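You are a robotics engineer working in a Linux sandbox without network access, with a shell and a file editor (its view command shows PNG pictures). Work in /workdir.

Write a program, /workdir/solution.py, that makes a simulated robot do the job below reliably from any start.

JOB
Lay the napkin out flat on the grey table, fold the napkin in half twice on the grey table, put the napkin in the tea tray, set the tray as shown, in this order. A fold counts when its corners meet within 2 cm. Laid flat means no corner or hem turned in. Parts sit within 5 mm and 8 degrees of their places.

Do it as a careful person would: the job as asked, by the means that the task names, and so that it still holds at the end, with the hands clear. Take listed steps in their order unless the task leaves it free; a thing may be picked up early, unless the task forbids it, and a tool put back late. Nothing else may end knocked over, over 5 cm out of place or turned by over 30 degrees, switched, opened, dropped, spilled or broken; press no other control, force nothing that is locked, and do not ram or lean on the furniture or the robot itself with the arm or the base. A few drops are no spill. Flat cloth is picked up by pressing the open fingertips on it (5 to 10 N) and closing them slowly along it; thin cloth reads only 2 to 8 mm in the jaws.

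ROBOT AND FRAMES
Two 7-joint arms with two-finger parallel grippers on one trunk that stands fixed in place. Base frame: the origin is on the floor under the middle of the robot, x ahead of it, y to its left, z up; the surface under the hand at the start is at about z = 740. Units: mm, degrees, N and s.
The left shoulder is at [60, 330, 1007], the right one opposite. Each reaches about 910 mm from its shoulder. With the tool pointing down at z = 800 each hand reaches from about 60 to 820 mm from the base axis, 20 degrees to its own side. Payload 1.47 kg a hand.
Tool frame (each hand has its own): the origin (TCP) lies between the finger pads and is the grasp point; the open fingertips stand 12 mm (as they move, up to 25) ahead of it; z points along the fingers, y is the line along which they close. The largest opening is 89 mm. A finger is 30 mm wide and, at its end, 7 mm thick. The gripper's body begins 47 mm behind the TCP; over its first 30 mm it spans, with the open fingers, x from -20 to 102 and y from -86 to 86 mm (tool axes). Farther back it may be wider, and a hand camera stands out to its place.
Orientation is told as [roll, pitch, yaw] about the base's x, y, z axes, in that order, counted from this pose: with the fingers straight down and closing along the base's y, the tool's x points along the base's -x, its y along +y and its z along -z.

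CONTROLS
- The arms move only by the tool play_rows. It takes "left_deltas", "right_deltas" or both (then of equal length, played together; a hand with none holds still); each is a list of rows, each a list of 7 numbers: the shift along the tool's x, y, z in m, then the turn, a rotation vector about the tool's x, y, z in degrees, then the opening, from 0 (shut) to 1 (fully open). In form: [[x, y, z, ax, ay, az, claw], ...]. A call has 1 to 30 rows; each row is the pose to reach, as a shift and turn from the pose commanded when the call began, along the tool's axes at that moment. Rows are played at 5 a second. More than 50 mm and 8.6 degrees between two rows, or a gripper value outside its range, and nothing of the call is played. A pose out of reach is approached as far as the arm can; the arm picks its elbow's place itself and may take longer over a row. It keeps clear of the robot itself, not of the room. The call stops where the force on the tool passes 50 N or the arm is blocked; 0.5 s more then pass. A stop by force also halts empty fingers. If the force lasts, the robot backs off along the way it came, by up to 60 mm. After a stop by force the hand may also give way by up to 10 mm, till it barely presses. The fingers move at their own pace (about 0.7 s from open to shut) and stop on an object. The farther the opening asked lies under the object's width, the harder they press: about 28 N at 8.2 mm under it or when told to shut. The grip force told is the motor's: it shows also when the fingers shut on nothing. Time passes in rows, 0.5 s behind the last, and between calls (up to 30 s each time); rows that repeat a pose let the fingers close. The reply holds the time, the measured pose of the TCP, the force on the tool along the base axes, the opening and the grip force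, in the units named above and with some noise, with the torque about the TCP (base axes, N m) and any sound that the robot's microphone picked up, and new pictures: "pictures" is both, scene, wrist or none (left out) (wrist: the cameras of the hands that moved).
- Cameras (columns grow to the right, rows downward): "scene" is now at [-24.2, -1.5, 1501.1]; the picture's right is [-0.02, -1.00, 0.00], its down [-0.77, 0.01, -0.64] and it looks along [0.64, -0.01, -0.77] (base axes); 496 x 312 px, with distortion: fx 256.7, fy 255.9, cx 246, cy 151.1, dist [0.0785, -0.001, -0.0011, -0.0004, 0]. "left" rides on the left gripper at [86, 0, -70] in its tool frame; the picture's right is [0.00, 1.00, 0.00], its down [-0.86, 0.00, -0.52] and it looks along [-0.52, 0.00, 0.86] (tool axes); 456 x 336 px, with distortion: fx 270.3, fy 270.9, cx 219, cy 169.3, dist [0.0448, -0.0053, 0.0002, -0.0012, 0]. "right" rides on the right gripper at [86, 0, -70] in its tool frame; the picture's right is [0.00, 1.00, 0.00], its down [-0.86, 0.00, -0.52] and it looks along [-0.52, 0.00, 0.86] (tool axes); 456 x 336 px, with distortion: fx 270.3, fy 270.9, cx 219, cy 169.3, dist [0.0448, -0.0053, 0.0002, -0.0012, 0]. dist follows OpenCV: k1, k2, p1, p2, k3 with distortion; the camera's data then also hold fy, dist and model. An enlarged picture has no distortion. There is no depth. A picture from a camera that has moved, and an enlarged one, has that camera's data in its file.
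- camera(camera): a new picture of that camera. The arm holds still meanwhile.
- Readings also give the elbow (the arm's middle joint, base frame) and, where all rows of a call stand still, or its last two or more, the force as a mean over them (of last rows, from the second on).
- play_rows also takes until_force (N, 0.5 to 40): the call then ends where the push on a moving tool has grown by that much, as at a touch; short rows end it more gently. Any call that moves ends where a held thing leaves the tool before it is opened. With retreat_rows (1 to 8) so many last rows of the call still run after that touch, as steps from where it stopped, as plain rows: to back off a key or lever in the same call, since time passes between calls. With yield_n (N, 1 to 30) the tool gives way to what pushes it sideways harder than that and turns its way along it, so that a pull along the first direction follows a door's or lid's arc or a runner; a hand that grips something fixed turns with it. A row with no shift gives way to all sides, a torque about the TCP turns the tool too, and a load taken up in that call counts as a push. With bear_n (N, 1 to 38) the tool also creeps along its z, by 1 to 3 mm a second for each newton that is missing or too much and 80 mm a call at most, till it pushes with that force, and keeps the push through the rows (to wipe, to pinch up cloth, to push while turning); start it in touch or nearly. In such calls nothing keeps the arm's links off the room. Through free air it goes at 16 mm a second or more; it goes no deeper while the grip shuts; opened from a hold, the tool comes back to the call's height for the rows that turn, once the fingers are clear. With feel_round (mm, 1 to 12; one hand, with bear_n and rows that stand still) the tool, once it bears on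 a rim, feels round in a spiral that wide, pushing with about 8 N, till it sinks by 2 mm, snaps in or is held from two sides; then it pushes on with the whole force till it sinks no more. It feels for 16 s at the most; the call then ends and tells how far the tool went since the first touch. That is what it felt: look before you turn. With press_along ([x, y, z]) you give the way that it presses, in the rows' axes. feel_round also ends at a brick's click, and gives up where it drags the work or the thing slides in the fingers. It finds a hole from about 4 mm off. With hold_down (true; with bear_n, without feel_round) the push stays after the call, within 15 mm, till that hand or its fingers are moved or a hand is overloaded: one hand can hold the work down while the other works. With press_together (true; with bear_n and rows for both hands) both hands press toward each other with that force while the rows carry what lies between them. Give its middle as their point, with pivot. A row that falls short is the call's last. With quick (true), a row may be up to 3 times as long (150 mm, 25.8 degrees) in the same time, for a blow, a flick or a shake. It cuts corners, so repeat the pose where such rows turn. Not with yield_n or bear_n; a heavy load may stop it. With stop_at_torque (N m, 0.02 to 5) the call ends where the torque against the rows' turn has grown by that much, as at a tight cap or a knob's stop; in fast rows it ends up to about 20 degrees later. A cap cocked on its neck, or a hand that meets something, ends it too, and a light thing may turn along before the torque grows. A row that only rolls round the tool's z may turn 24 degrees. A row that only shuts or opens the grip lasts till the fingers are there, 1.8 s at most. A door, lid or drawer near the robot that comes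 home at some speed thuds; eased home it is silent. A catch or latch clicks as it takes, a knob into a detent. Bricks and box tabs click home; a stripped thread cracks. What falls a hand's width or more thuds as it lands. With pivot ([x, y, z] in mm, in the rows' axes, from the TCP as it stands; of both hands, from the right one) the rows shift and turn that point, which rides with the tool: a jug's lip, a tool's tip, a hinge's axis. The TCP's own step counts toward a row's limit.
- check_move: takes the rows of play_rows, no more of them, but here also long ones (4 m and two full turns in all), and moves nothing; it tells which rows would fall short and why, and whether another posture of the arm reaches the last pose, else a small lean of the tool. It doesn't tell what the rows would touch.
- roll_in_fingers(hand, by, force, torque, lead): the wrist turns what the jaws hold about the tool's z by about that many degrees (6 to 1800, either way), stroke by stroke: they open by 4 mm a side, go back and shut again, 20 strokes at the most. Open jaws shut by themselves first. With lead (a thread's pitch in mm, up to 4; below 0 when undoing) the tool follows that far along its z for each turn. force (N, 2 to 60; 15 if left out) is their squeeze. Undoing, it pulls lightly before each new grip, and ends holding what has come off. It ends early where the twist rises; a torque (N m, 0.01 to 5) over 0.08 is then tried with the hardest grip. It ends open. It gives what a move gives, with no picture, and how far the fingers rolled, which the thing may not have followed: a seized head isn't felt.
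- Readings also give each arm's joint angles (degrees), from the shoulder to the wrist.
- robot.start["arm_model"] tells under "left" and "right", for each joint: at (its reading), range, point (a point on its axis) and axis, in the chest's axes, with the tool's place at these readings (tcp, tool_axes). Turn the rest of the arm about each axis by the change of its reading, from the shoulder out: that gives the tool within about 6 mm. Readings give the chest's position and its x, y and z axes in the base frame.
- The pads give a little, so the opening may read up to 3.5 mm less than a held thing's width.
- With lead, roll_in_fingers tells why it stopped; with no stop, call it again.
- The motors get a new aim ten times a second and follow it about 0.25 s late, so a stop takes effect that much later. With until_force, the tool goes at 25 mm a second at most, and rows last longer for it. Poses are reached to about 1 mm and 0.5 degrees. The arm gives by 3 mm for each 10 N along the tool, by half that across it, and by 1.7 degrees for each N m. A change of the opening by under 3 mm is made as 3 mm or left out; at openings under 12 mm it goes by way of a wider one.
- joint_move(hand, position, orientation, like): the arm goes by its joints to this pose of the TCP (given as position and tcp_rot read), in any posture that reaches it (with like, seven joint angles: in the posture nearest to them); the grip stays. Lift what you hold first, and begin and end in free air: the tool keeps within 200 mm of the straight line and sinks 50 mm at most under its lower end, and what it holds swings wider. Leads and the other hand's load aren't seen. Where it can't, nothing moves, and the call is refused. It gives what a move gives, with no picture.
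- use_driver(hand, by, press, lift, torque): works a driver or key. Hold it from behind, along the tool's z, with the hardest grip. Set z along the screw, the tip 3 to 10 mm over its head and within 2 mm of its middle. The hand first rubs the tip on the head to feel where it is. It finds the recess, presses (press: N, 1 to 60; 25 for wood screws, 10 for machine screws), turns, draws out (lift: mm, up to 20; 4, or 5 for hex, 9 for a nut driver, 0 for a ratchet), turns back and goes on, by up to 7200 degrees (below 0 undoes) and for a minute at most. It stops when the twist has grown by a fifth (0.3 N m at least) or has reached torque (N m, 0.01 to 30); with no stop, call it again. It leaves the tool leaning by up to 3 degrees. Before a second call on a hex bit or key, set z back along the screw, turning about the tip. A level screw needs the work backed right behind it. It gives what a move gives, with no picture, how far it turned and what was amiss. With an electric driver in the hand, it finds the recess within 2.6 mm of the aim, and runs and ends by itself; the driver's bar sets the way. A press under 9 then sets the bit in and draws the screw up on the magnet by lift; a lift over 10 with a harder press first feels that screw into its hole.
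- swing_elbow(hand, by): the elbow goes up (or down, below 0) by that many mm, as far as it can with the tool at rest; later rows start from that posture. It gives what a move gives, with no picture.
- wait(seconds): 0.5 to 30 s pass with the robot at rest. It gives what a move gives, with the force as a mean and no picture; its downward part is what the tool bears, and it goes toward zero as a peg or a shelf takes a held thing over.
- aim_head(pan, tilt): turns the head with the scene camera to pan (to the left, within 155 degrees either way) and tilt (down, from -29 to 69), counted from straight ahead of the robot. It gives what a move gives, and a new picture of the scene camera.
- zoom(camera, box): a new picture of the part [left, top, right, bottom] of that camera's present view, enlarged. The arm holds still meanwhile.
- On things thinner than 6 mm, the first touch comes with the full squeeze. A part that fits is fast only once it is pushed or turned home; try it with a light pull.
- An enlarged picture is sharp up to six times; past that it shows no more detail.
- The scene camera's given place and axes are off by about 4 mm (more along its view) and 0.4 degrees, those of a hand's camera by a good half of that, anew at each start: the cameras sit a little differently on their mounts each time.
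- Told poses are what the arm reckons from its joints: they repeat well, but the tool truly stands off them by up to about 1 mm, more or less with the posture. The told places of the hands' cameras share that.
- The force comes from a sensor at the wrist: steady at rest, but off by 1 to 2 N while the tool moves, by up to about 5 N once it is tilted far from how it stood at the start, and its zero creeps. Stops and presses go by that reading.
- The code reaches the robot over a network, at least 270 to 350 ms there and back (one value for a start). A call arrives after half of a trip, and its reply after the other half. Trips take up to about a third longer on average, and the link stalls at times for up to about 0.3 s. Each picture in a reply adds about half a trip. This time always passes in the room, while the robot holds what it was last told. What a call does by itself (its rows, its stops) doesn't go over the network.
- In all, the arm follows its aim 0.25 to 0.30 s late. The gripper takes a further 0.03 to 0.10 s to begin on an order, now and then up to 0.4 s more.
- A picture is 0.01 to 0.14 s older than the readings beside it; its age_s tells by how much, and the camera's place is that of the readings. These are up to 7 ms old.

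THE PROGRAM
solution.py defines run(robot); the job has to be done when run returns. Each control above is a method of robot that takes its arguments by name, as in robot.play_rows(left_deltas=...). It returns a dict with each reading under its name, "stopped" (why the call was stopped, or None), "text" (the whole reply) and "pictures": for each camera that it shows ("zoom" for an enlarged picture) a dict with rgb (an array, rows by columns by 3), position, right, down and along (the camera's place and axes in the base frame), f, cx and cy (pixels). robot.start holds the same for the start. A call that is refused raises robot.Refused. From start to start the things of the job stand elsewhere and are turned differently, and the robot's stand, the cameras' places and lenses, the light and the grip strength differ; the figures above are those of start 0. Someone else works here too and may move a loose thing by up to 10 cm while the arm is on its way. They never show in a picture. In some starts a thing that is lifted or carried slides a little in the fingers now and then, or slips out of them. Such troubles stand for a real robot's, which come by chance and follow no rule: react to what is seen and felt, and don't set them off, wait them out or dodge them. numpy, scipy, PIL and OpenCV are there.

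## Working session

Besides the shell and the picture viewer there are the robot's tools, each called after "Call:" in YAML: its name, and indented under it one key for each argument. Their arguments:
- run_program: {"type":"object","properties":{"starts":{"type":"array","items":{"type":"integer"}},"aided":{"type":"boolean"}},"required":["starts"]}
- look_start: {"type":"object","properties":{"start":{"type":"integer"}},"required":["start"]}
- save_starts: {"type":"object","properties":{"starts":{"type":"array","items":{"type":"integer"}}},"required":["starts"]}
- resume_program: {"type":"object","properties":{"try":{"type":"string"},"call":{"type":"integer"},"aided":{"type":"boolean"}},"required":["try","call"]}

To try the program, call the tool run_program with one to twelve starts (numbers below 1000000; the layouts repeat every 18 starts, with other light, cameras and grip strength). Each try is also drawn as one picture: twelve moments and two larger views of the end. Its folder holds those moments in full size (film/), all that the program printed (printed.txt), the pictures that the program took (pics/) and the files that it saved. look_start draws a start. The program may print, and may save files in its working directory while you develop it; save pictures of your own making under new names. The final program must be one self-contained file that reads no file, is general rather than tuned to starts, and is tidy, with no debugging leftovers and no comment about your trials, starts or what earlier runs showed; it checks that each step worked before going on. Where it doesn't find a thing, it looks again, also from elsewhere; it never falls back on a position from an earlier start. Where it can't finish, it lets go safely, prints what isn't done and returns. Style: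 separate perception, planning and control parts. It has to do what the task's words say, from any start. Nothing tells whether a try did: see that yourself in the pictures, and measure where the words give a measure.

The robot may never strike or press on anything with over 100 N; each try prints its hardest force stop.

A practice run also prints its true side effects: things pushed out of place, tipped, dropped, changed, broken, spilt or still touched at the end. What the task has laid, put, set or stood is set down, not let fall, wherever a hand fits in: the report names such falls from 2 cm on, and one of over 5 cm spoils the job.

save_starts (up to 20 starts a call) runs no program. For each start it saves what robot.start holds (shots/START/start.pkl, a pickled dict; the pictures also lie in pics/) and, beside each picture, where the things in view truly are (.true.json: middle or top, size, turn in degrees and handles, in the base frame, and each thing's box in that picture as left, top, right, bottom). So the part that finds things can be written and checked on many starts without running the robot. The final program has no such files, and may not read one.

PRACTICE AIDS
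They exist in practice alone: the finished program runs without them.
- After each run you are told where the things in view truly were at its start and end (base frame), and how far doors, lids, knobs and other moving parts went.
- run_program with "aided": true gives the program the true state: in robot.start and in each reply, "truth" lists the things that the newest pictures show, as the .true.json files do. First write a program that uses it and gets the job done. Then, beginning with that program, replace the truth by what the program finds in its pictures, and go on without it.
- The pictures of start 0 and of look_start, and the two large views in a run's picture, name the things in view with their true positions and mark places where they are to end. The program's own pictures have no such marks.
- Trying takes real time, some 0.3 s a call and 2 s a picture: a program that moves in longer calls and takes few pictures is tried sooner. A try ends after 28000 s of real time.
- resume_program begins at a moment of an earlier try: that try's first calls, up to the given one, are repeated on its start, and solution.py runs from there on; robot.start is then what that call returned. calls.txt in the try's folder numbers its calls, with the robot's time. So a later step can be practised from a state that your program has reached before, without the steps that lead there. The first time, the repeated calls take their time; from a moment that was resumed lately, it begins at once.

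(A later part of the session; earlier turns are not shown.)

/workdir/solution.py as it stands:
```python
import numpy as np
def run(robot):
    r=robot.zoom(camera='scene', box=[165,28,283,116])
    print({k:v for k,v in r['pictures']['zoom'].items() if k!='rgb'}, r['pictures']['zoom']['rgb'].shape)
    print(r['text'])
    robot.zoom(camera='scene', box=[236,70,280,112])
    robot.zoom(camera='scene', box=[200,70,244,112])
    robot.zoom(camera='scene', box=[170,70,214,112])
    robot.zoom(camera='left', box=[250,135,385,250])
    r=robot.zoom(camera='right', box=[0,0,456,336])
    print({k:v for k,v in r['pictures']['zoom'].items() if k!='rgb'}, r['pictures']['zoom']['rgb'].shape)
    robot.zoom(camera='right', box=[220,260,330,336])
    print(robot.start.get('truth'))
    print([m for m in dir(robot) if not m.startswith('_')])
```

View /workdir/tmp/a.png

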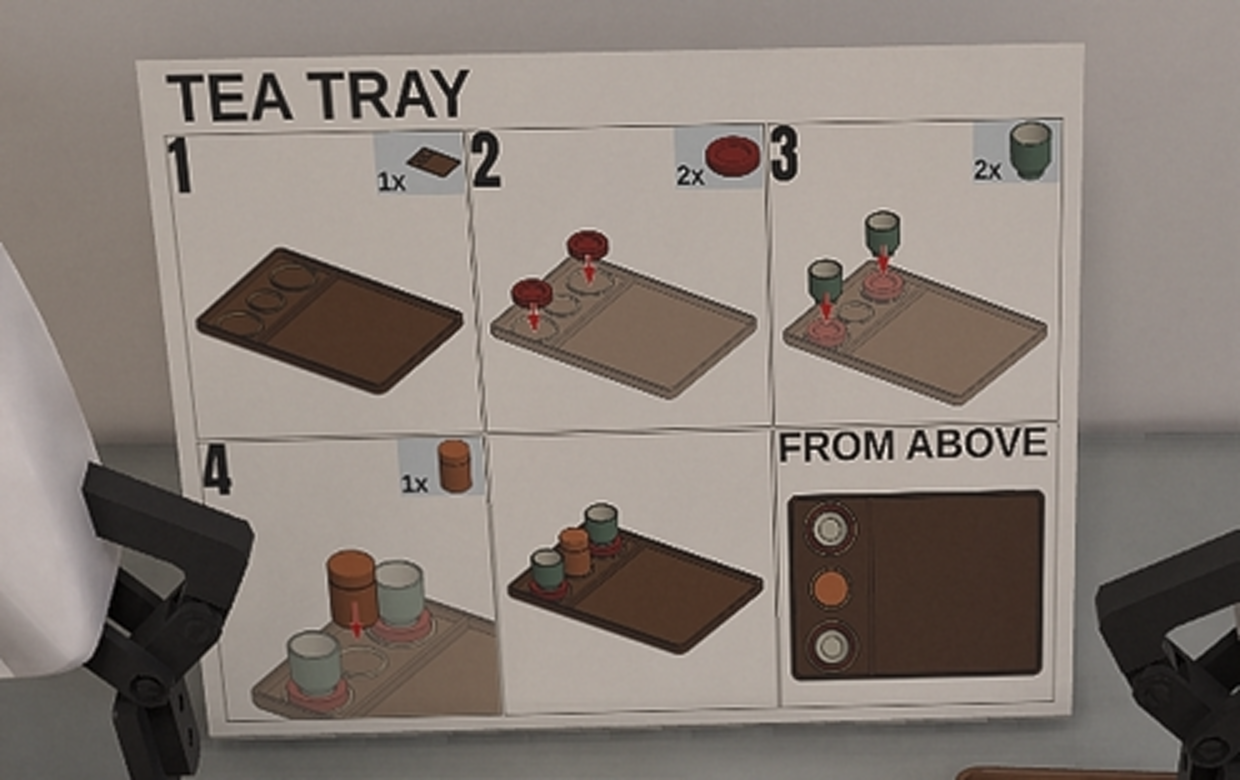

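View /workdir/tmp/b.png

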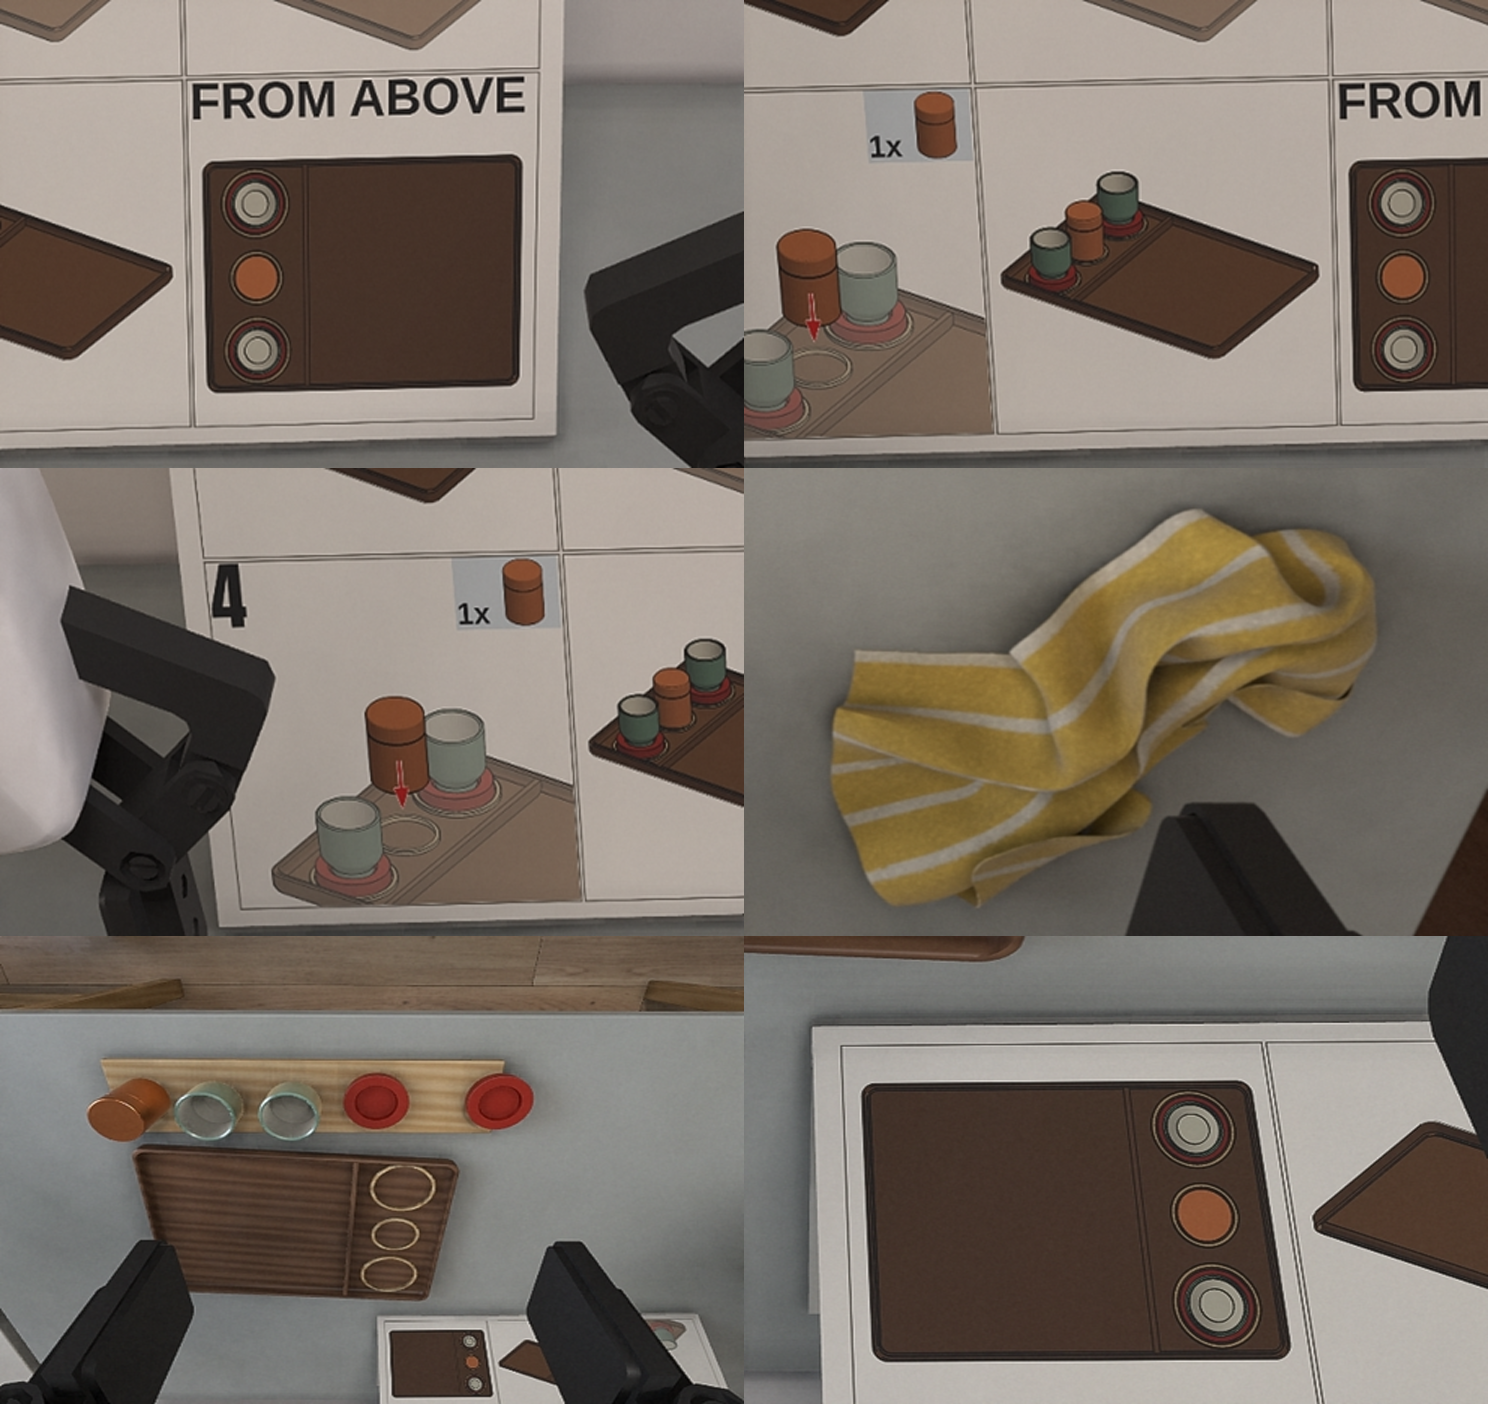

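View /workdir/runs/003_start0/film.png

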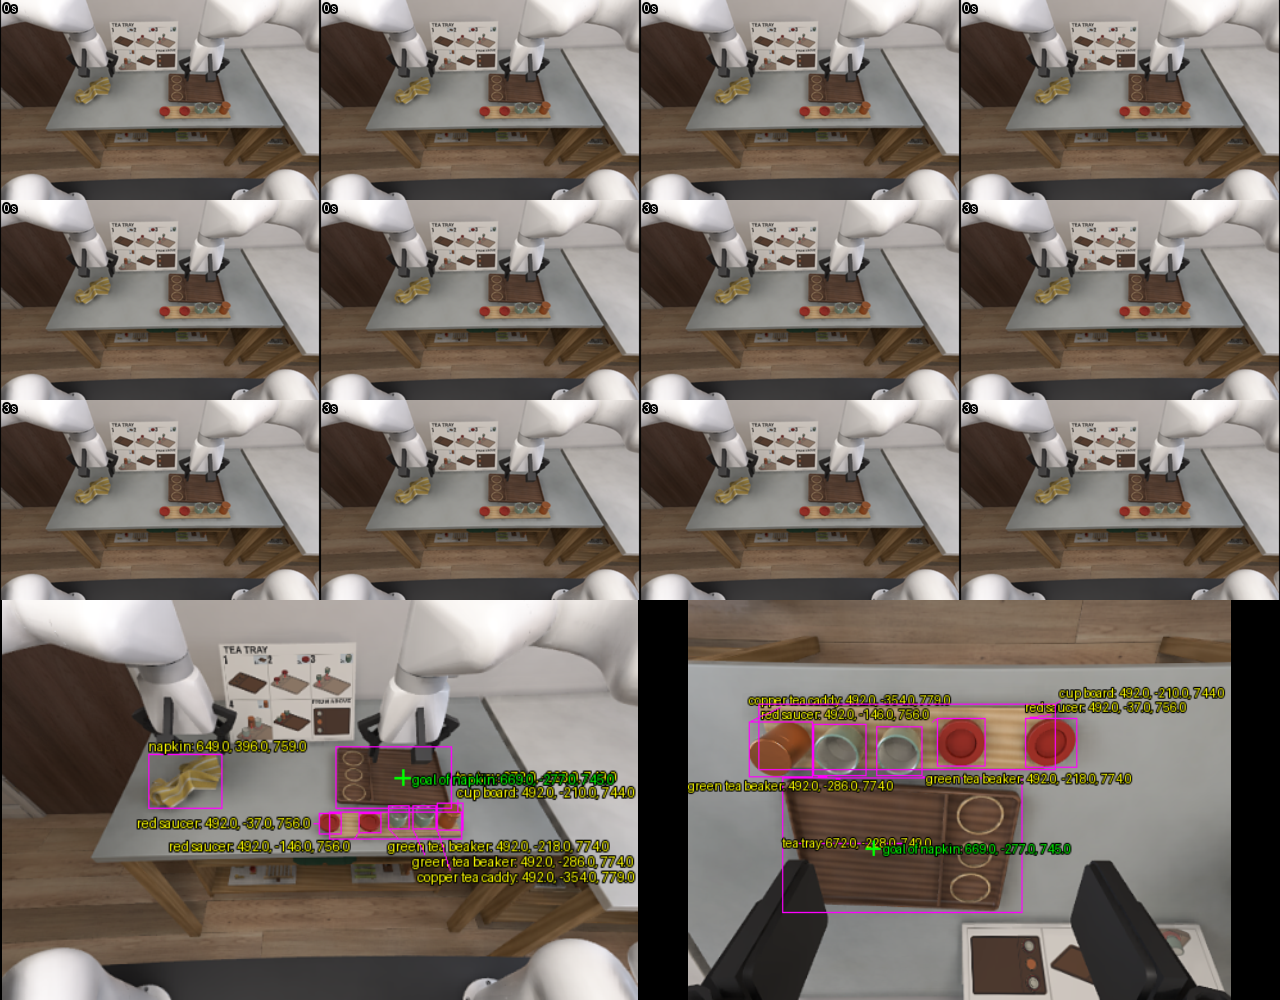

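```bash
cd /workdir; python3 -c "
import json
for i in range(18):
    t=json.load(open(f'shots/{i}/pics/000_scene.true.json'))
    for c in ['scene','left','right']:
      t=json.load(open(f'shots/{i}/pics/000_{c}.true.json'))
      for th in t['things']:
        if th['name']=='napkin' and c=='scene': print(i,th['own_corners'])
        if 'lea' in th['name']: print(th)
        if th.get('tilt',0)>0 and c=='right': print('    ',th)
"| sed 's/\.0//g'
```

```text
0 [[604, 395, 742], [635, 484, 752], [712, 349, 785], [630, 299, 741]]
1 [[488, 256, 741], [553, 337, 747], [694, 296, 741], [535, 155, 741]]
     {'name': 'copper tea caddy', 'centre': [456, -545, 774], 'size': [44, 44, 60], 'yaw': 178, 'tilt': 14, 'foot_top_z': [739, 809], 'box': [-24, 40, 52, 96]}
2 [[437, 329, 741], [508, 400, 746], [609, 294, 745], [447, 232, 743]]
     {'name': 'red saucer', 'centre': [407, -182, 755], 'size': [58, 58, 14], 'yaw': -28, 'tilt': 20, 'foot_top_z': [735, 775]}
3 [[384, 388, 741], [456, 447, 746], [547, 358, 755], [359, 281, 741]]
{'name': 'tea tray leaflet', 'centre': [793, 39, 873], 'size': [420, 193, 265], 'yaw': -94, 'tilt': 0, 'foot_top_z': [740, 1005], 'box': [151, 31, 248, 110]}
{'name': 'tea tray leaflet', 'centre': [793, 39, 873], 'size': [420, 193, 265], 'yaw': -94, 'tilt': 0, 'foot_top_z': [740, 1005], 'box': [-5, 226, 292, 348]}
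{'name': 'tea tray leaflet', 'centre': [793, 39, 873], 'size': [420, 193, 265], 'yaw': -94, 'tilt': 0, 'foot_top_z': [740, 1005], 'box': [283, 225, 461, 348]}
4 [[508, 356, 741], [582, 435, 751], [721, 398, 741], [540, 274, 742]]
5 [[588, 214, 750], [688, 228, 746], [744, 111, 741], [573, 102, 743]]
6 [[479, 323, 750], [558, 343, 752], [664, 244, 741], [463, 182, 741]]
7 [[458, 283, 741], [546, 337, 746], [605, 231, 767], [462, 174, 742]]
     {'name': 'copper tea caddy', 'centre': [469, -495, 771], 'size': [44, 44, 60], 'yaw': 71, 'tilt': 66, 'foot_top_z': [731, 812], 'box': [175, 97, 217, 154]}
8 [[557, 414, 741], [623, 482, 755], [736, 383, 741], [553, 331, 741]]
     {'name': 'copper tea caddy', 'centre': [557, -503, 762], 'size': [44, 44, 60], 'yaw': -177, 'tilt': 90, 'foot_top_z': [731, 793], 'box': [-20, 144, 55, 181]}
9 [[419, 277, 741], [499, 358, 748], [640, 265, 741], [499, 182, 743]]
10 [[509, 224, 741], [587, 261, 759], [638, 106, 741], [457, 156, 742]]
{'name': 'tea tray leaflet', 'centre': [849, -95, 873], 'size': [420, 193, 265], 'yaw': -90, 'tilt': 0, 'foot_top_z': [740, 1005], 'box': [142, 13, 253, 111]}
{'name': 'tea tray leaflet', 'centre': [849, -95, 873], 'size': [420, 193, 265], 'yaw': -90, 'tilt': 0, 'foot_top_z': [740, 1005], 'box': [91, 253, 316, 345]}
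     {'name': 'red saucer', 'centre': [407, -214, 752], 'size': [58, 58, 14], 'yaw': 100, 'tilt': 11, 'foot_top_z': [738, 765], 'box': [385, -2, 442, 56]}
{'name': 'tea tray leaflet', 'centre': [849, -95, 873], 'size': [420, 193, 265], 'yaw': -90, 'tilt': 0, 'foot_top_z': [740, 1005], 'box': [279, 235, 461, 348]}
11 [[526, 352, 740], [611, 405, 748], [722, 299, 741], [541, 239, 743]]
12 [[462, 284, 740], [543, 385, 763], [670, 322, 741], [496, 222, 741]]
     {'name': 'red saucer', 'centre': [459, -116, 752], 'size': [58, 58, 14], 'yaw': 26, 'tilt': 12, 'foot_top_z': [737, 767], 'box': [379, -8, 437, 15]}
     {'name': 'copper tea caddy', 'centre': [470, -537, 762], 'size': [44, 44, 60], 'yaw': -178, 'tilt': 90, 'foot_top_z': [736, 787], 'box': [-25, -10, 12, 22]}
13 [[547, 418, 741], [652, 494, 745], [792, 414, 741], [610, 330, 741]]
14 [[435, 300, 741], [527, 342, 748], [579, 199, 741], [416, 203, 741]]
15 [[534, 374, 741], [585, 439, 748], [691, 336, 741], [519, 277, 741]]
     {'name': 'red saucer', 'centre': [406, -66, 752], 'size': [58, 58, 14], 'yaw': 90, 'tilt': 13, 'foot_top_z': [739, 765], 'box': [371, 7, 431, 70]}
16 [[472, 281, 744], [554, 331, 760], [616, 215, 742], [450, 187, 741]]
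     {'name': 'copper tea caddy', 'centre': [419, -591, 762], 'size': [44, 44, 60], 'yaw': -7, 'tilt': 90, 'foot_top_z': [736, 787], 'box': [20, 15, 102, 71]}
17 [[441, 355, 741], [552, 410, 742], [627, 275, 741], [452, 267, 749]]
{'name': 'tea tray leaflet', 'centre': [813, -79, 873], 'size': [420, 193, 265], 'yaw': -86, 'tilt': 0, 'foot_top_z': [740, 1005], 'box': [162, 9, 264, 107]}
{'name': 'tea tray leaflet', 'centre': [813, -79, 873], 'size': [420, 193, 265], 'yaw': -86, 'tilt': 0, 'foot_top_z': [740, 1005], 'box': [-25, 205, 256, 348]}
     {'name': 'red saucer', 'centre': [348, -123, 753], 'size': [58, 58, 14], 'yaw': -103, 'tilt': 14, 'foot_top_z': [738, 768], 'box': [310, 29, 356, 79]}
     {'name': 'copper tea caddy', 'centre': [367, -539, 762], 'size': [44, 44, 60], 'yaw': 5, 'tilt': 90, 'foot_top_z': [736, 787], 'box': [-23, 49, 47, 90]}
{'name': 'tea tray leaflet', 'centre': [813, -79, 873], 'size': [420, 193, 265], 'yaw': -86, 'tilt': 0, 'foot_top_z': [740, 1005], 'box': [208, 241, 448, 347]}
```

```bash
cd /workdir; mkdir -p dev; cat > dev/base.py <<'E'
import numpy as np, cv2, pickle, json, time
from scipy.spatial.transform import Rotation as Rot, Slerp

DOWN = np.diag([-1.0, 1.0, -1.0])
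def rpy2R(rpy): return Rot.from_euler('xyz', rpy, degrees=True).as_matrix() @ DOWN
def R2rpy(R): return Rot.from_matrix(R @ DOWN).as_euler('xyz', degrees=True)
def tool(yaw=0, lean=0, toward=0):
    """fingers down, turned by yaw, then leaning so that they point toward that azimuth"""
    t=np.radians(toward)
    ax=np.array([np.sin(t),-np.cos(t),0])
    return Rot.from_rotvec(ax*np.radians(lean)).as_matrix() @ rpy2R([0,0,yaw])

class Bot:
    def __init__(s, robot):
        s.r=robot; s.st=dict(robot.start); s.claw={h:min(1,s.st[h+'_gripper_width']/88.8) if s.st[h+'_gripper_width']>10 else 0 for h in ('left','right')}
        s.n=0
    def upd(s,r):
        s.st.update({k:v for k,v in r.items() if k!='pictures'}); s.n+=1
        if r.get('stopped'): print('STOPPED',r['stopped'])
        return r
    def pose(s,h): return np.array(s.st[h+'_position'],float), rpy2R(s.st[h+'_tcp_rot'])
    def path(s, ways, step=45, turn=8, **kw):
        """ways: {hand:[(p,R,claw),...]} equal lengths"""
        hs=list(ways); cur={h:(*s.pose(h),s.claw[h]) for h in hs}
        rows={h:[] for h in hs}
        for k in range(len(ways[hs[0]])):
            nx={}
            for h in hs:
                p,R,c=ways[h][k]
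                nx[h]=(cur[h][0] if p is None else np.array(p,float), cur[h][1] if R is None else R, cur[h][2] if c is None else c)
            n=1
            for h in hs:
                n=max(n,int(np.ceil(np.linalg.norm(nx[h][0]-cur[h][0])/step)),int(np.ceil(np.degrees(Rot.from_matrix(cur[h][1].T@nx[h][1]).magnitude())/turn)))
            for h in hs:
                rv=Rot.from_matrix(cur[h][1].T@nx[h][1]).as_rotvec()
                for i in range(1,n+1):
                    t=i/n
                    rows[h].append((cur[h][0]+(nx[h][0]-cur[h][0])*t, cur[h][1]@Rot.from_rotvec(rv*t).as_matrix(), cur[h][2]+(nx[h][2]-cur[h][2])*t))
            cur=nx
        return s.rows(rows,**kw)
    def rows(s,rows,**kw):
        hs=list(rows); N=len(rows[hs[0]]); base={h:s.pose(h) for h in hs}
        for a in range(0,N,30):
            args={}
            for h in hs:
                p0,R0=base[h]
                args[h+'_deltas']=[[*(R0.T@(p-p0)/1000).tolist(),*Rot.from_matrix(R0.T@R).as_rotvec(degrees=True).tolist(),float(np.clip(c,0,1))] for p,R,c in rows[h][a:a+30]]
                base[h]=rows[h][min(N,a+30)-1][:2]; s.claw[h]=rows[h][min(N,a+30)-1][2]
            k=dict(kw)
            if a+30<N: k.pop('pictures',None)
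            r=s.upd(s.r.play_rows(**args,**k))
            if r['stopped']: break
        return r
    def go(s,h,p=None,R=None,c=None,**kw): return s.path({h:[(p,R,c)]},**kw)
    def show(s,h,tag=''):
        st=s.st; print(tag,h,'t',st['time'],st[h+'_position'],st[h+'_tcp_rot'],'F',st[h+'_ft_force'],'w',st[h+'_gripper_width'],'g',st[h+'_grip_force'],'j',st[h+'_joint angles'])
    def truth(s,name): return [t for t in s.st.get('truth',[]) if t['name']==name]
E
cat > dev/e1.py <<'E'
def run(robot):
    b=Bot(robot)
    t0=time.time()
    n=b.truth('napkin')[0]; c=np.array(n['centre'])
    brd=np.array(b.truth('cup board')[0]['centre'])
    # camera straight down: lean the fingers back by 31 degrees
    R=tool(0,31,180)
    off=R@np.array([86,0,-70])
    r=b.path({'left':[(np.array([c[0],c[1],1080])-off,R,1)]},pictures='wrist')
    print(r['text']); print(time.time()-t0)
    r=b.path({'right':[(np.array([brd[0]+80,brd[1]-20,1200])-off,R,1)]},pictures='both')
    print(r['text']); print(time.time()-t0)
    robot.zoom(camera='left',box=[80,40,376,260])
    print(time.time()-t0)
E
cat dev/base.py dev/e1.py > solution.py
```

```text
(no output)
```

Call:
run_program:
  starts: [1,7]
  aided: true

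```text
start 1: the program ran to its end; ended at 6 s after 3 calls; force stops 0; side effects: none; picture: runs/004_start1/film.png
truly, at the start (base frame, mm): napkin middle [562.0, 254.0, 758.0], its own corners [[488.0, 256.0, 741.0], [553.0, 337.0, 747.0], [694.0, 296.0, 741.0], [535.0, 155.0, 741.0]], 33% lying open; grey table top [700.0, -185.0, 740.0], turned 90.0 degrees; tea tray top [642.0, -423.0, 745.0], turned -92.0 degrees; tea tray middle [644.0, -373.0, 749.0], turned -92.0 degrees; red saucer middle [444.0, -207.0, 756.0], turned -89.0 degrees; green tea beaker middle [446.0, -354.0, 774.0], turned -89.0 degrees; red saucer middle [445.0, -282.0, 756.0], turned -89.0 degrees; green tea beaker middle [447.0, -422.0, 774.0], turned -89.0 degrees; copper tea caddy middle [456.0, -545.0, 774.0], turned 178.0 degrees; cup board middle [446.0, -346.0, 744.0], turned -89.0 degrees
truly, at the end (base frame, mm): napkin middle [562.0, 254.0, 758.0], its own corners [[488.0, 256.0, 741.0], [553.0, 337.0, 747.0], [694.0, 296.0, 741.0], [535.0, 155.0, 741.0]], 33% lying open; grey table top [700.0, -185.0, 740.0], turned 90.0 degrees; tea tray top [642.0, -423.0, 745.0], turned -92.0 degrees; tea tray middle [644.0, -373.0, 749.0], turned -92.0 degrees; red saucer middle [444.0, -207.0, 756.0], turned -89.0 degrees; green tea beaker middle [446.0, -354.0, 774.0], turned -89.0 degrees; red saucer middle [445.0, -282.0, 756.0], turned -89.0 degrees; green tea beaker middle [447.0, -422.0, 774.0], turned -89.0 degrees; copper tea caddy middle [456.0, -545.0, 774.0], turned 178.0 degrees; cup board middle [446.0, -346.0, 744.0], turned -89.0 degrees
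time: 2.8
left_position: [599.5, 252.9, 976.8]
left_tcp_rot: [-0.1, 31.0, 0.0]
left_ft_force: [-0.1, -0.2, 0.1]
left_torque: [0.04, -0.01, -0.01]
left_gripper_width: 88.8
left_grip_force: 0.1
left_joint angles: [7.5, 52.8, -3.3, 35.9, 6.1, 122.1, -173.4]
left_elbow: [322.9, 297.9, 1141.9]
right_position: [481.9, -325.4, 1014.0]
right_tcp_rot: [0.0, 0.0, 0.1]
right_ft_force: [-0.2, 0.0, -0.3]
right_torque: [0.01, -0.03, 0.0]
right_gripper_width: 88.8
right_grip_force: 0.1
right_joint angles: [72.8, -26.0, -61.4, 119.5, -23.5, 74.9, -159.6]
right_elbow: [73.0, -445.1, 1281.2]
left joints allow a turn about the tool's z of: [0.0, -360.0]
chest position: [-0.0, -0.1, 1006.9]
chest axes: [[1.0, 0.0, 0.0], [0.0, 1.0, 0.0], [0.0, 0.0, 1.0]]
head pan, tilt: [-9.9, 52.5]
1.874986171722412
time: 5.5
left_position: [599.8, 253.2, 976.5]
left_tcp_rot: [-0.1, 31.0, 0.0]
left_ft_force: [-0.1, -0.2, 0.1]
left_torque: [0.04, 0.0, 0.0]
left_gripper_width: 88.8
left_grip_force: 0.2
left_joint angles: [7.4, 53.1, -3.3, 35.5, 6.1, 122.3, -173.4]
left_elbow: [323.9, 298.9, 1140.9]
right_position: [558.1, -363.8, 1090.3]
right_tcp_rot: [-0.3, 29.0, -0.2]
right_ft_force: [-0.6, -0.1, -0.2]
right_torque: [0.03, -0.06, 0.0]
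right_gripper_width: 88.8
right_grip_force: 0.0
right_joint angles: [162.4, -50.4, -125.0, 28.8, -37.2, 138.9, -169.6]
right_elbow: [307.1, -362.8, 1171.1]
right hand out of reach, approached as far as the arm can: row 4 (row 4: the arm is stretched; short by 8.0 mm and 2.0 degrees)
right joints allow a turn about the tool's z of: [350.0, 0.0]
chest position: [-0.0, -0.0, 1006.9]
chest axes: [[1.0, 0.0001, 0.0001], [-0.0001, 1.0, 0.0], [-0.0001, 0.0, 1.0]]
head pan, tilt: [-9.9, 52.5]
4.077645301818848
4.6712327003479

start 7: the program ran to its end; ended at 6 s after 3 calls; force stops 0; side effects: none; picture: runs/004_start7/film.png
truly, at the start (base frame, mm): napkin middle [511.0, 256.0, 761.0], its own corners [[458.0, 283.0, 741.0], [546.0, 337.0, 746.0], [605.0, 231.0, 767.0], [462.0, 174.0, 742.0]], 33% lying open; grey table top [650.0, -235.0, 740.0], turned 90.0 degrees; tea tray top [607.0, -469.0, 745.0], turned -90.0 degrees; tea tray middle [607.0, -419.0, 749.0], turned -90.0 degrees; red saucer middle [392.0, -270.0, 756.0], turned -90.0 degrees; green tea beaker middle [415.0, -419.0, 774.0], turned -19.0 degrees; red saucer middle [392.0, -346.0, 756.0], turned -90.0 degrees; green tea beaker middle [417.0, -639.0, 765.0], turned -41.0 degrees; copper tea caddy middle [469.0, -495.0, 771.0], turned 71.0 degrees; cup board middle [392.0, -410.0, 744.0], turned -90.0 degrees
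truly, at the end (base frame, mm): napkin middle [511.0, 256.0, 761.0], its own corners [[458.0, 283.0, 741.0], [546.0, 337.0, 746.0], [605.0, 231.0, 767.0], [462.0, 174.0, 742.0]], 33% lying open; grey table top [650.0, -235.0, 740.0], turned 90.0 degrees; tea tray top [607.0, -469.0, 745.0], turned -90.0 degrees; tea tray middle [607.0, -419.0, 749.0], turned -90.0 degrees; red saucer middle [392.0, -270.0, 756.0], turned -90.0 degrees; green tea beaker middle [415.0, -419.0, 774.0], turned -19.0 degrees; red saucer middle [392.0, -346.0, 756.0], turned -90.0 degrees; green tea beaker middle [417.0, -639.0, 765.0], turned -41.0 degrees; copper tea caddy middle [469.0, -495.0, 771.0], turned 71.0 degrees; cup board middle [392.0, -410.0, 744.0], turned -90.0 degrees
time: 2.2
left_position: [548.5, 255.8, 976.2]
left_tcp_rot: [-0.3, 30.8, -0.4]
left_ft_force: [0.1, -0.1, 0.3]
left_torque: [0.01, -0.01, 0.0]
left_gripper_width: 88.9
left_grip_force: 0.2
left_joint angles: [1.8, 33.0, 7.3, 69.6, 0.7, 108.1, -171.2]
left_elbow: [262.9, 316.9, 1224.0]
right_position: [435.8, -469.9, 996.1]
right_tcp_rot: [0.0, 0.0, 0.1]
right_ft_force: [0.0, 0.1, -0.4]
right_torque: [0.01, 0.02, 0.0]
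right_gripper_width: 88.9
right_grip_force: 0.1
right_joint angles: [-73.5, -21.8, 46.9, 126.4, 16.8, 69.6, 145.2]
right_elbow: [74.8, -247.0, 1291.9]
left joints allow a turn about the tool's z of: [10.0, -360.0]
chest position: [0.1, -0.3, 1007.0]
chest axes: [[1.0, 0.0, 0.0], [0.0, 1.0, 0.0001], [0.0, -0.0001, 1.0]]
head pan, tilt: [-12.7, 54.5]
1.6209042072296143
time: 5.0
left_position: [548.4, 255.5, 975.7]
left_tcp_rot: [0.0, 30.9, -0.3]
left_ft_force: [0.0, -0.2, 0.1]
left_torque: [0.03, -0.01, -0.03]
left_gripper_width: 88.9
left_grip_force: 0.1
left_joint angles: [2.0, 33.0, 7.3, 69.7, 0.6, 108.1, -171.1]
left_elbow: [262.9, 316.0, 1223.9]
right_position: [508.7, -430.8, 1096.2]
right_tcp_rot: [0.2, 31.1, -0.1]
right_ft_force: [0.4, 0.0, -0.3]
right_torque: [0.04, 0.09, 0.0]
right_gripper_width: 88.9
right_grip_force: 0.1
right_joint angles: [-23.4, 29.8, 23.1, 56.6, -13.7, 126.6, 175.1]
right_elbow: [240.0, -385.9, 1237.1]
right joints allow a turn about the tool's z of: [0.0, -360.0]
chest position: [0.1, -0.2, 1007.0]
chest axes: [[1.0, 0.0001, 0.0], [-0.0001, 1.0, 0.0], [0.0, 0.0, 1.0]]
head pan, tilt: [-12.7, 54.5]
3.6792895793914795
4.268957138061523
```

```bash
ls /workdir/runs/*/pics | tail -40
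```

```text
004_zoom.json
004_zoom.png
005_zoom.json
005_zoom.png
006_zoom.json
006_zoom.png
007_zoom.json
007_zoom.png

/workdir/runs/004_start1/pics:
000_left.json
000_left.png
000_right.json
000_right.png
000_scene.json
000_scene.png
001_left.json
001_left.png
002_right.json
002_right.png
002_scene.json
002_scene.png
003_zoom.json
003_zoom.png

/workdir/runs/004_start7/pics:
000_left.json
000_left.png
000_right.json
000_right.png
000_scene.json
000_scene.png
001_left.json
001_left.png
002_right.json
002_right.png
002_scene.json
002_scene.png
003_zoom.json
003_zoom.png
```

```bash
cd /workdir; cat > dev/mont.py <<'E'
import sys,cv2,numpy as np,os
# usage: mont.py out cols scale files...
out,cols,sc=sys.argv[1],int(sys.argv[2]),float(sys.argv[3]); fs=sys.argv[4:]
ims=[]
for f in fs:
    im=cv2.imread(f)
    im=cv2.resize(im,None,fx=sc,fy=sc,interpolation=cv2.INTER_CUBIC if sc>1 else cv2.INTER_AREA)
    p=f.split('/'); lab=(p[1].split('_')[-1].replace('start','s')+' ' if len(p)>2 else '')+p[-1][:-4]
    cv2.putText(im,lab,(3,13),0,0.45,(0,0,0),3); cv2.putText(im,lab,(3,13),0,0.45,(0,255,255),1)
    ims.append(im)
h=max(i.shape[0] for i in ims); w=max(i.shape[1] for i in ims)
rows=(len(ims)+cols-1)//cols
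G=np.zeros((rows*h,cols*w,3),np.uint8)
for k,i in enumerate(ims): G[k//cols*h:k//cols*h+i.shape[0],k%cols*w:k%cols*w+i.shape[1]]=i
cv2.imwrite(out,G)
E
python3 dev/mont.py tmp/a.png 2 1.6 runs/004_start{1,7}/pics/003_zoom.png runs/004_start{1,7}/pics/002_right.png
```

```text
(no output)
```

View /workdir/tmp/a.png

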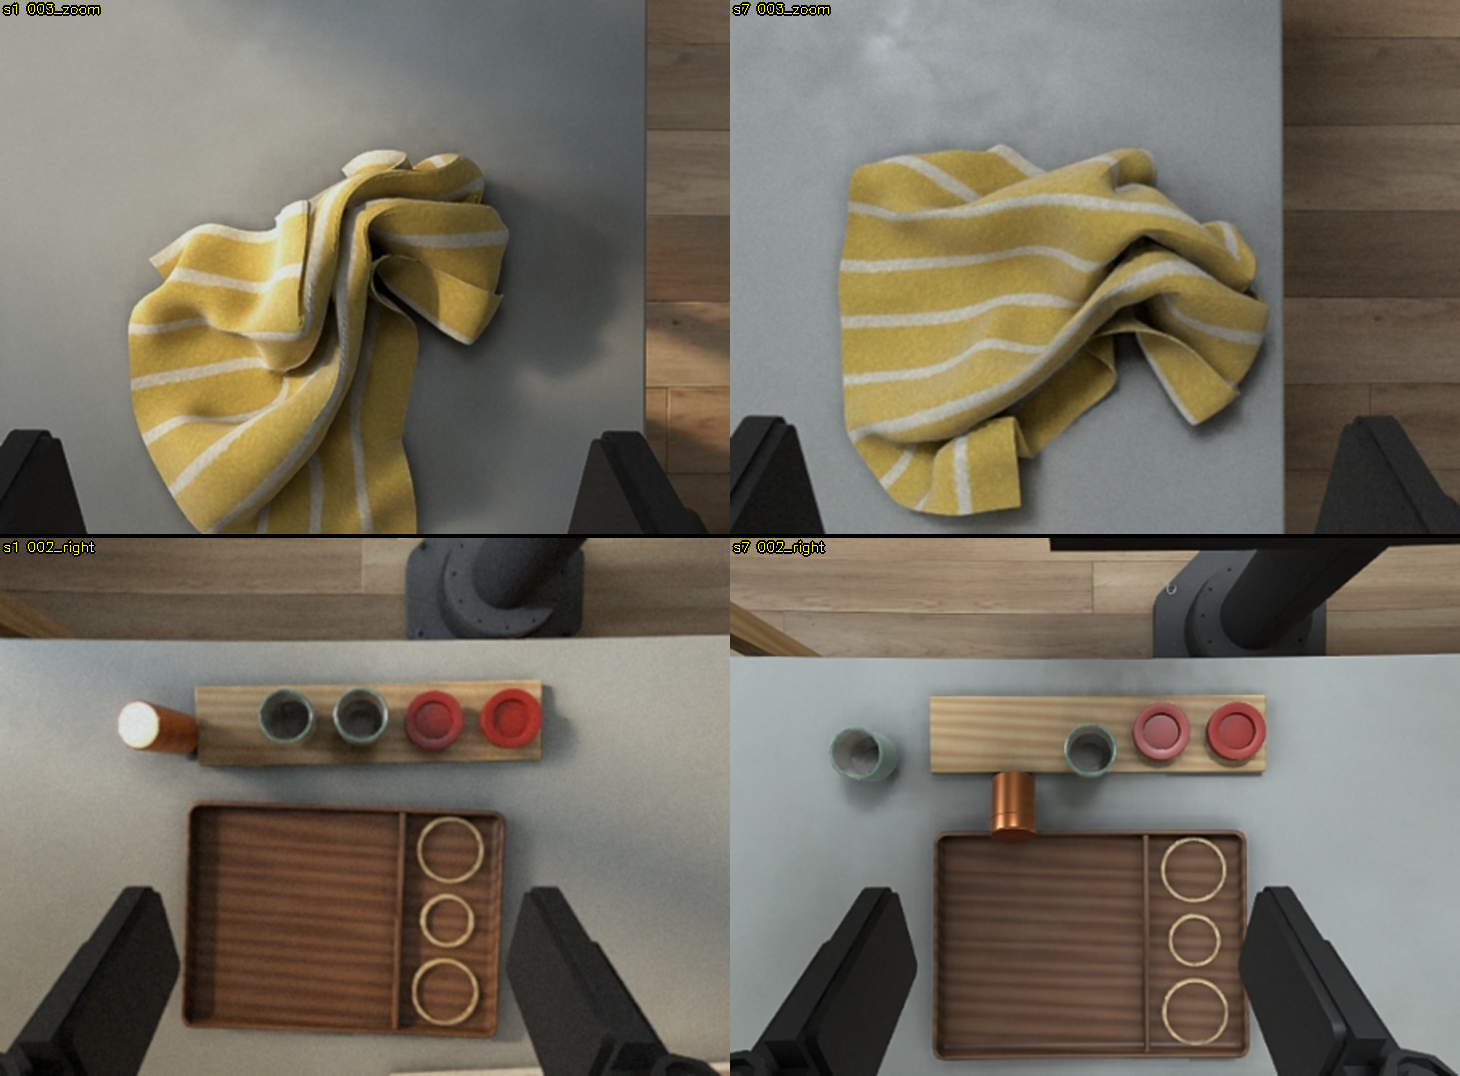

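```bash
cd /workdir; cat >> dev/base.py <<'E'

def project(pic,P):
    P=np.atleast_2d(np.array(P,float))-pic['position']
    z=P@pic['along']; x=P@pic['right']/z; y=P@pic['down']/z
    if 'dist' in pic:
        k1,k2,p1,p2,k3=pic['dist']; r2=x*x+y*y; s=1+k1*r2+k2*r2**2+k3*r2**3
        x,y=x*s+2*p1*x*y+p2*(r2+2*x*x), y*s+p1*(r2+2*y*y)+2*p2*x*y
    return np.stack([pic['cx']+pic['f']*x,pic['cy']+pic.get('fy',pic['f'])*y],1)
def zoom_at(b,P,half,cam='scene',pic=None):
    pic=pic or b.r.start['pictures'][cam]
    u=project(pic,P)[0]; d=np.dot(np.array(P)-pic['position'],pic['along']); r=half*pic['f']/d
    H,W=pic['rgb'].shape[:2]
    box=[max(0,u[0]-r*W/H),max(0,u[1]-r),min(W,u[0]+r*W/H),min(H,u[1]+r)]
    return b.upd(b.r.zoom(camera=cam,box=[int(v) for v in box]))
def nap(b,tag=''):
    for t in b.truth('napkin'): print(tag,'napkin',t['own_corners'],t['lies_open'],'top',t['top_z'])
E
cat > dev/e1.py <<'E'
def run(robot):
    b=Bot(robot)
    n=b.truth('napkin')[0]; C=np.array(n['own_corners'])
    R=tool(0)
    for c in [1,0.8,0.6,0.45,0.3,0.15,0]:
        b.go('left',[450,30,780],R,c)
        b.rows({'left':[(np.array([450,30,780.]),R,c)]*3})
        r=b.go('left',[450,30,745],R,c,step=4,until_force=3)
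        b.show('left',c)
        if c==1: print(r['text'])
        b.upd(robot.wait(seconds=0.5)); b.show('left','   after')
    b.go('left',[450,30,820],R,1)
    p=C[3]+[8,12,0]
    b.path({'left':[([p[0],p[1],820],R,0.5),([p[0],p[1],775],R,0.5)]},pictures='wrist')
    r=b.go('left',[p[0],p[1],750],R,step=4,until_force=4); b.show('left','touch')
    P,_=b.pose('left')
    r=b.rows({'left':[(P,R,c) for c in [0.5]*3+list(np.linspace(0.5,0,10))+[0]*3]},bear_n=6,pictures='wrist'); print(r['text'])
    b.go('left',[p[0],p[1],850],R,pictures='both'); b.show('left','lift'); nap(b)
    b.go('left',[p[0],p[1],1200],R,pictures='both'); b.show('left','lift'); nap(b)
    b.upd(robot.wait(seconds=2))
    zoom_at(b,[p[0],p[1],1000],300); nap(b)
E
cat dev/base.py dev/e1.py > solution.py
```

```text
(no output)
```

Call:
run_program:
  starts: [1]
  aided: true

```text
start 1: the program ran to its end; ended at 64 s after 36 calls; force stops 0; side effects: tt cloth is still touched; picture: runs/005_start1/film.png
truly, at the start (base frame, mm): napkin middle [562.0, 254.0, 758.0], its own corners [[488.0, 256.0, 741.0], [553.0, 337.0, 747.0], [694.0, 296.0, 741.0], [535.0, 155.0, 741.0]], 33% lying open; grey table top [700.0, -185.0, 740.0], turned 90.0 degrees; tea tray top [642.0, -423.0, 745.0], turned -92.0 degrees; tea tray middle [644.0, -373.0, 749.0], turned -92.0 degrees; red saucer middle [444.0, -207.0, 756.0], turned -89.0 degrees; green tea beaker middle [446.0, -354.0, 774.0], turned -89.0 degrees; red saucer middle [445.0, -282.0, 756.0], turned -89.0 degrees; green tea beaker middle [447.0, -422.0, 774.0], turned -89.0 degrees; copper tea caddy middle [456.0, -545.0, 774.0], turned 178.0 degrees; cup board middle [446.0, -346.0, 744.0], turned -89.0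 degrees
truly, at the end (base frame, mm): napkin middle [571.0, 170.0, 1025.0], its own corners [[556.0, 159.0, 924.0], [616.0, 195.0, 846.0], [543.0, 157.0, 971.0], [516.0, 162.0, 1179.0]], 17% lying open; grey table top [700.0, -185.0, 740.0], turned 90.0 degrees; tea tray top [642.0, -423.0, 745.0], turned -92.0 degrees; tea tray middle [644.0, -373.0, 749.0], turned -92.0 degrees; red saucer middle [444.0, -207.0, 756.0], turned -89.0 degrees; green tea beaker middle [446.0, -354.0, 774.0], turned -89.0 degrees; red saucer middle [445.0, -282.0, 756.0], turned -89.0 degrees; green tea beaker middle [447.0, -422.0, 774.0], turned -89.0 degrees; copper tea caddy middle [456.0, -545.0, 774.0], turned 178.0 degrees; cup board middle [446.0, -346.0, 744.0], turned -89.0 degrees
got
0.15 left t 38.1 [449.6, 30.1, 765.3] [0.0, -0.1, 0.0] F [-0.1, 0.2, 1.0] w 13.6 g 0.4 j [28.7, 23.3, 8.9, 123.7, -6.4, 33.3, -137.8]
   after left t 39.4 [449.6, 30.0, 765.4] [-0.1, -0.1, 0.0] F [-0.1, 0.1, 0.4] w 13.6 g 0.1 j [28.7, 23.3, 8.9, 123.7, -6.4, 33.2, -137.8]
STOPPED stopped in row 6 (left hand): the force on the tool changed by as much as was asked; the commanded pose now lies on the row's line, as far along as the tool got
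0 left t 44.0 [450.6, 29.6, 764.6] [0.0, 0.3, 0.0] F [0.0, -0.3, 0.0] w 0.0 g 22.8 j [28.1, 23.7, 9.3, 123.1, -6.4, 33.9, -137.9]
   after left t 45.3 [450.6, 29.5, 764.5] [0.0, 0.3, 0.0] F [0.0, 0.1, 0.2] w 0.0 g 22.5 j [28.1, 23.7, 9.3, 123.1, -6.4, 33.9, -138.0]
STOPPED stopped in row 5 (left hand): the force on the tool changed by as much as was asked; the commanded pose now lies on the row's line, as far along as the tool got
touch left t 50.3 [543.0, 166.1, 764.9] [0.4, 0.1, 0.1] F [-0.1, -0.2, 1.1] w 44.4 g 0.1 j [13.1, 26.0, 5.8, 119.1, -5.0, 35.3, -157.5]
time: 56.1
left_position: [545.7, 167.6, 770.7]
left_tcp_rot: [-0.1, -0.4, 0.2]
left_ft_force: [1.3, 0.5, 6.4]
left_mean force: [-0.09, 0.84, 6.8]
left_torque: [0.05, 0.03, -0.01]
left_gripper_width: 2.0
left_grip_force: 27.9
left_joint angles: [12.3, 25.3, 6.3, 119.2, -4.6, 35.3, -158.1]
left_elbow: [227.1, 288.0, 1250.1]
right_position: [481.8, -325.3, 1014.0]
right_tcp_rot: [0.0, 0.0, 0.1]
right_ft_force: [-0.1, 0.0, -0.1]
right_mean force: [-0.06, -0.07, -0.03]
right_torque: [-0.01, -0.01, 0.0]
right_gripper_width: 88.8
right_grip_force: 0.2
right_joint angles: [72.8, -26.0, -61.4, 119.5, -23.5, 74.9, -159.6]
right_elbow: [73.0, -445.1, 1281.2]
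left joints allow a turn about the tool's z of: [50.0, -360.0]
chest position: [-0.1, -0.1, 1006.9]
chest axes: [[1.0, 0.0, 0.0001], [0.0, 1.0, 0.0], [-0.0001, 0.0, 1.0]]
head pan, tilt: [-9.9, 52.5]
lift left t 57.7 [540.7, 166.6, 846.4] [-0.1, 0.1, -0.3] F [0.1, -0.1, 0.2] w 2.0 g 28.1 j [10.9, 16.1, 8.2, 117.8, -3.0, 46.4, -159.4]
 napkin [[487.0, 257.0, 741.0], [553.0, 337.0, 747.0], [712.0, 267.0, 741.0], [512.0, 162.0, 826.0]] 0.33 top 839.0
lift left t 60.4 [544.6, 167.2, 1199.5] [0.0, 0.4, -0.4] F [0.1, -0.2, -0.6] w 2.0 g 27.3 j [11.0, 16.1, 10.5, 57.4, -2.9, 107.1, -160.1]
 napkin [[537.0, 164.0, 923.0], [616.0, 193.0, 846.0], [536.0, 156.0, 972.0], [516.0, 162.0, 1179.0]] 0.17 top 1192.0
 napkin [[556.0, 158.0, 924.0], [616.0, 195.0, 846.0], [543.0, 156.0, 971.0], [516.0, 162.0, 1179.0]] 0.17 top 1192.0
```

```bash
cd /workdir; d=$(ls -d runs/* | tail -1); python3 dev/mont.py tmp/a.png 3 1.1 $(ls $d/pics/*.png | tail -n +4)
```

```text
(no output)
```

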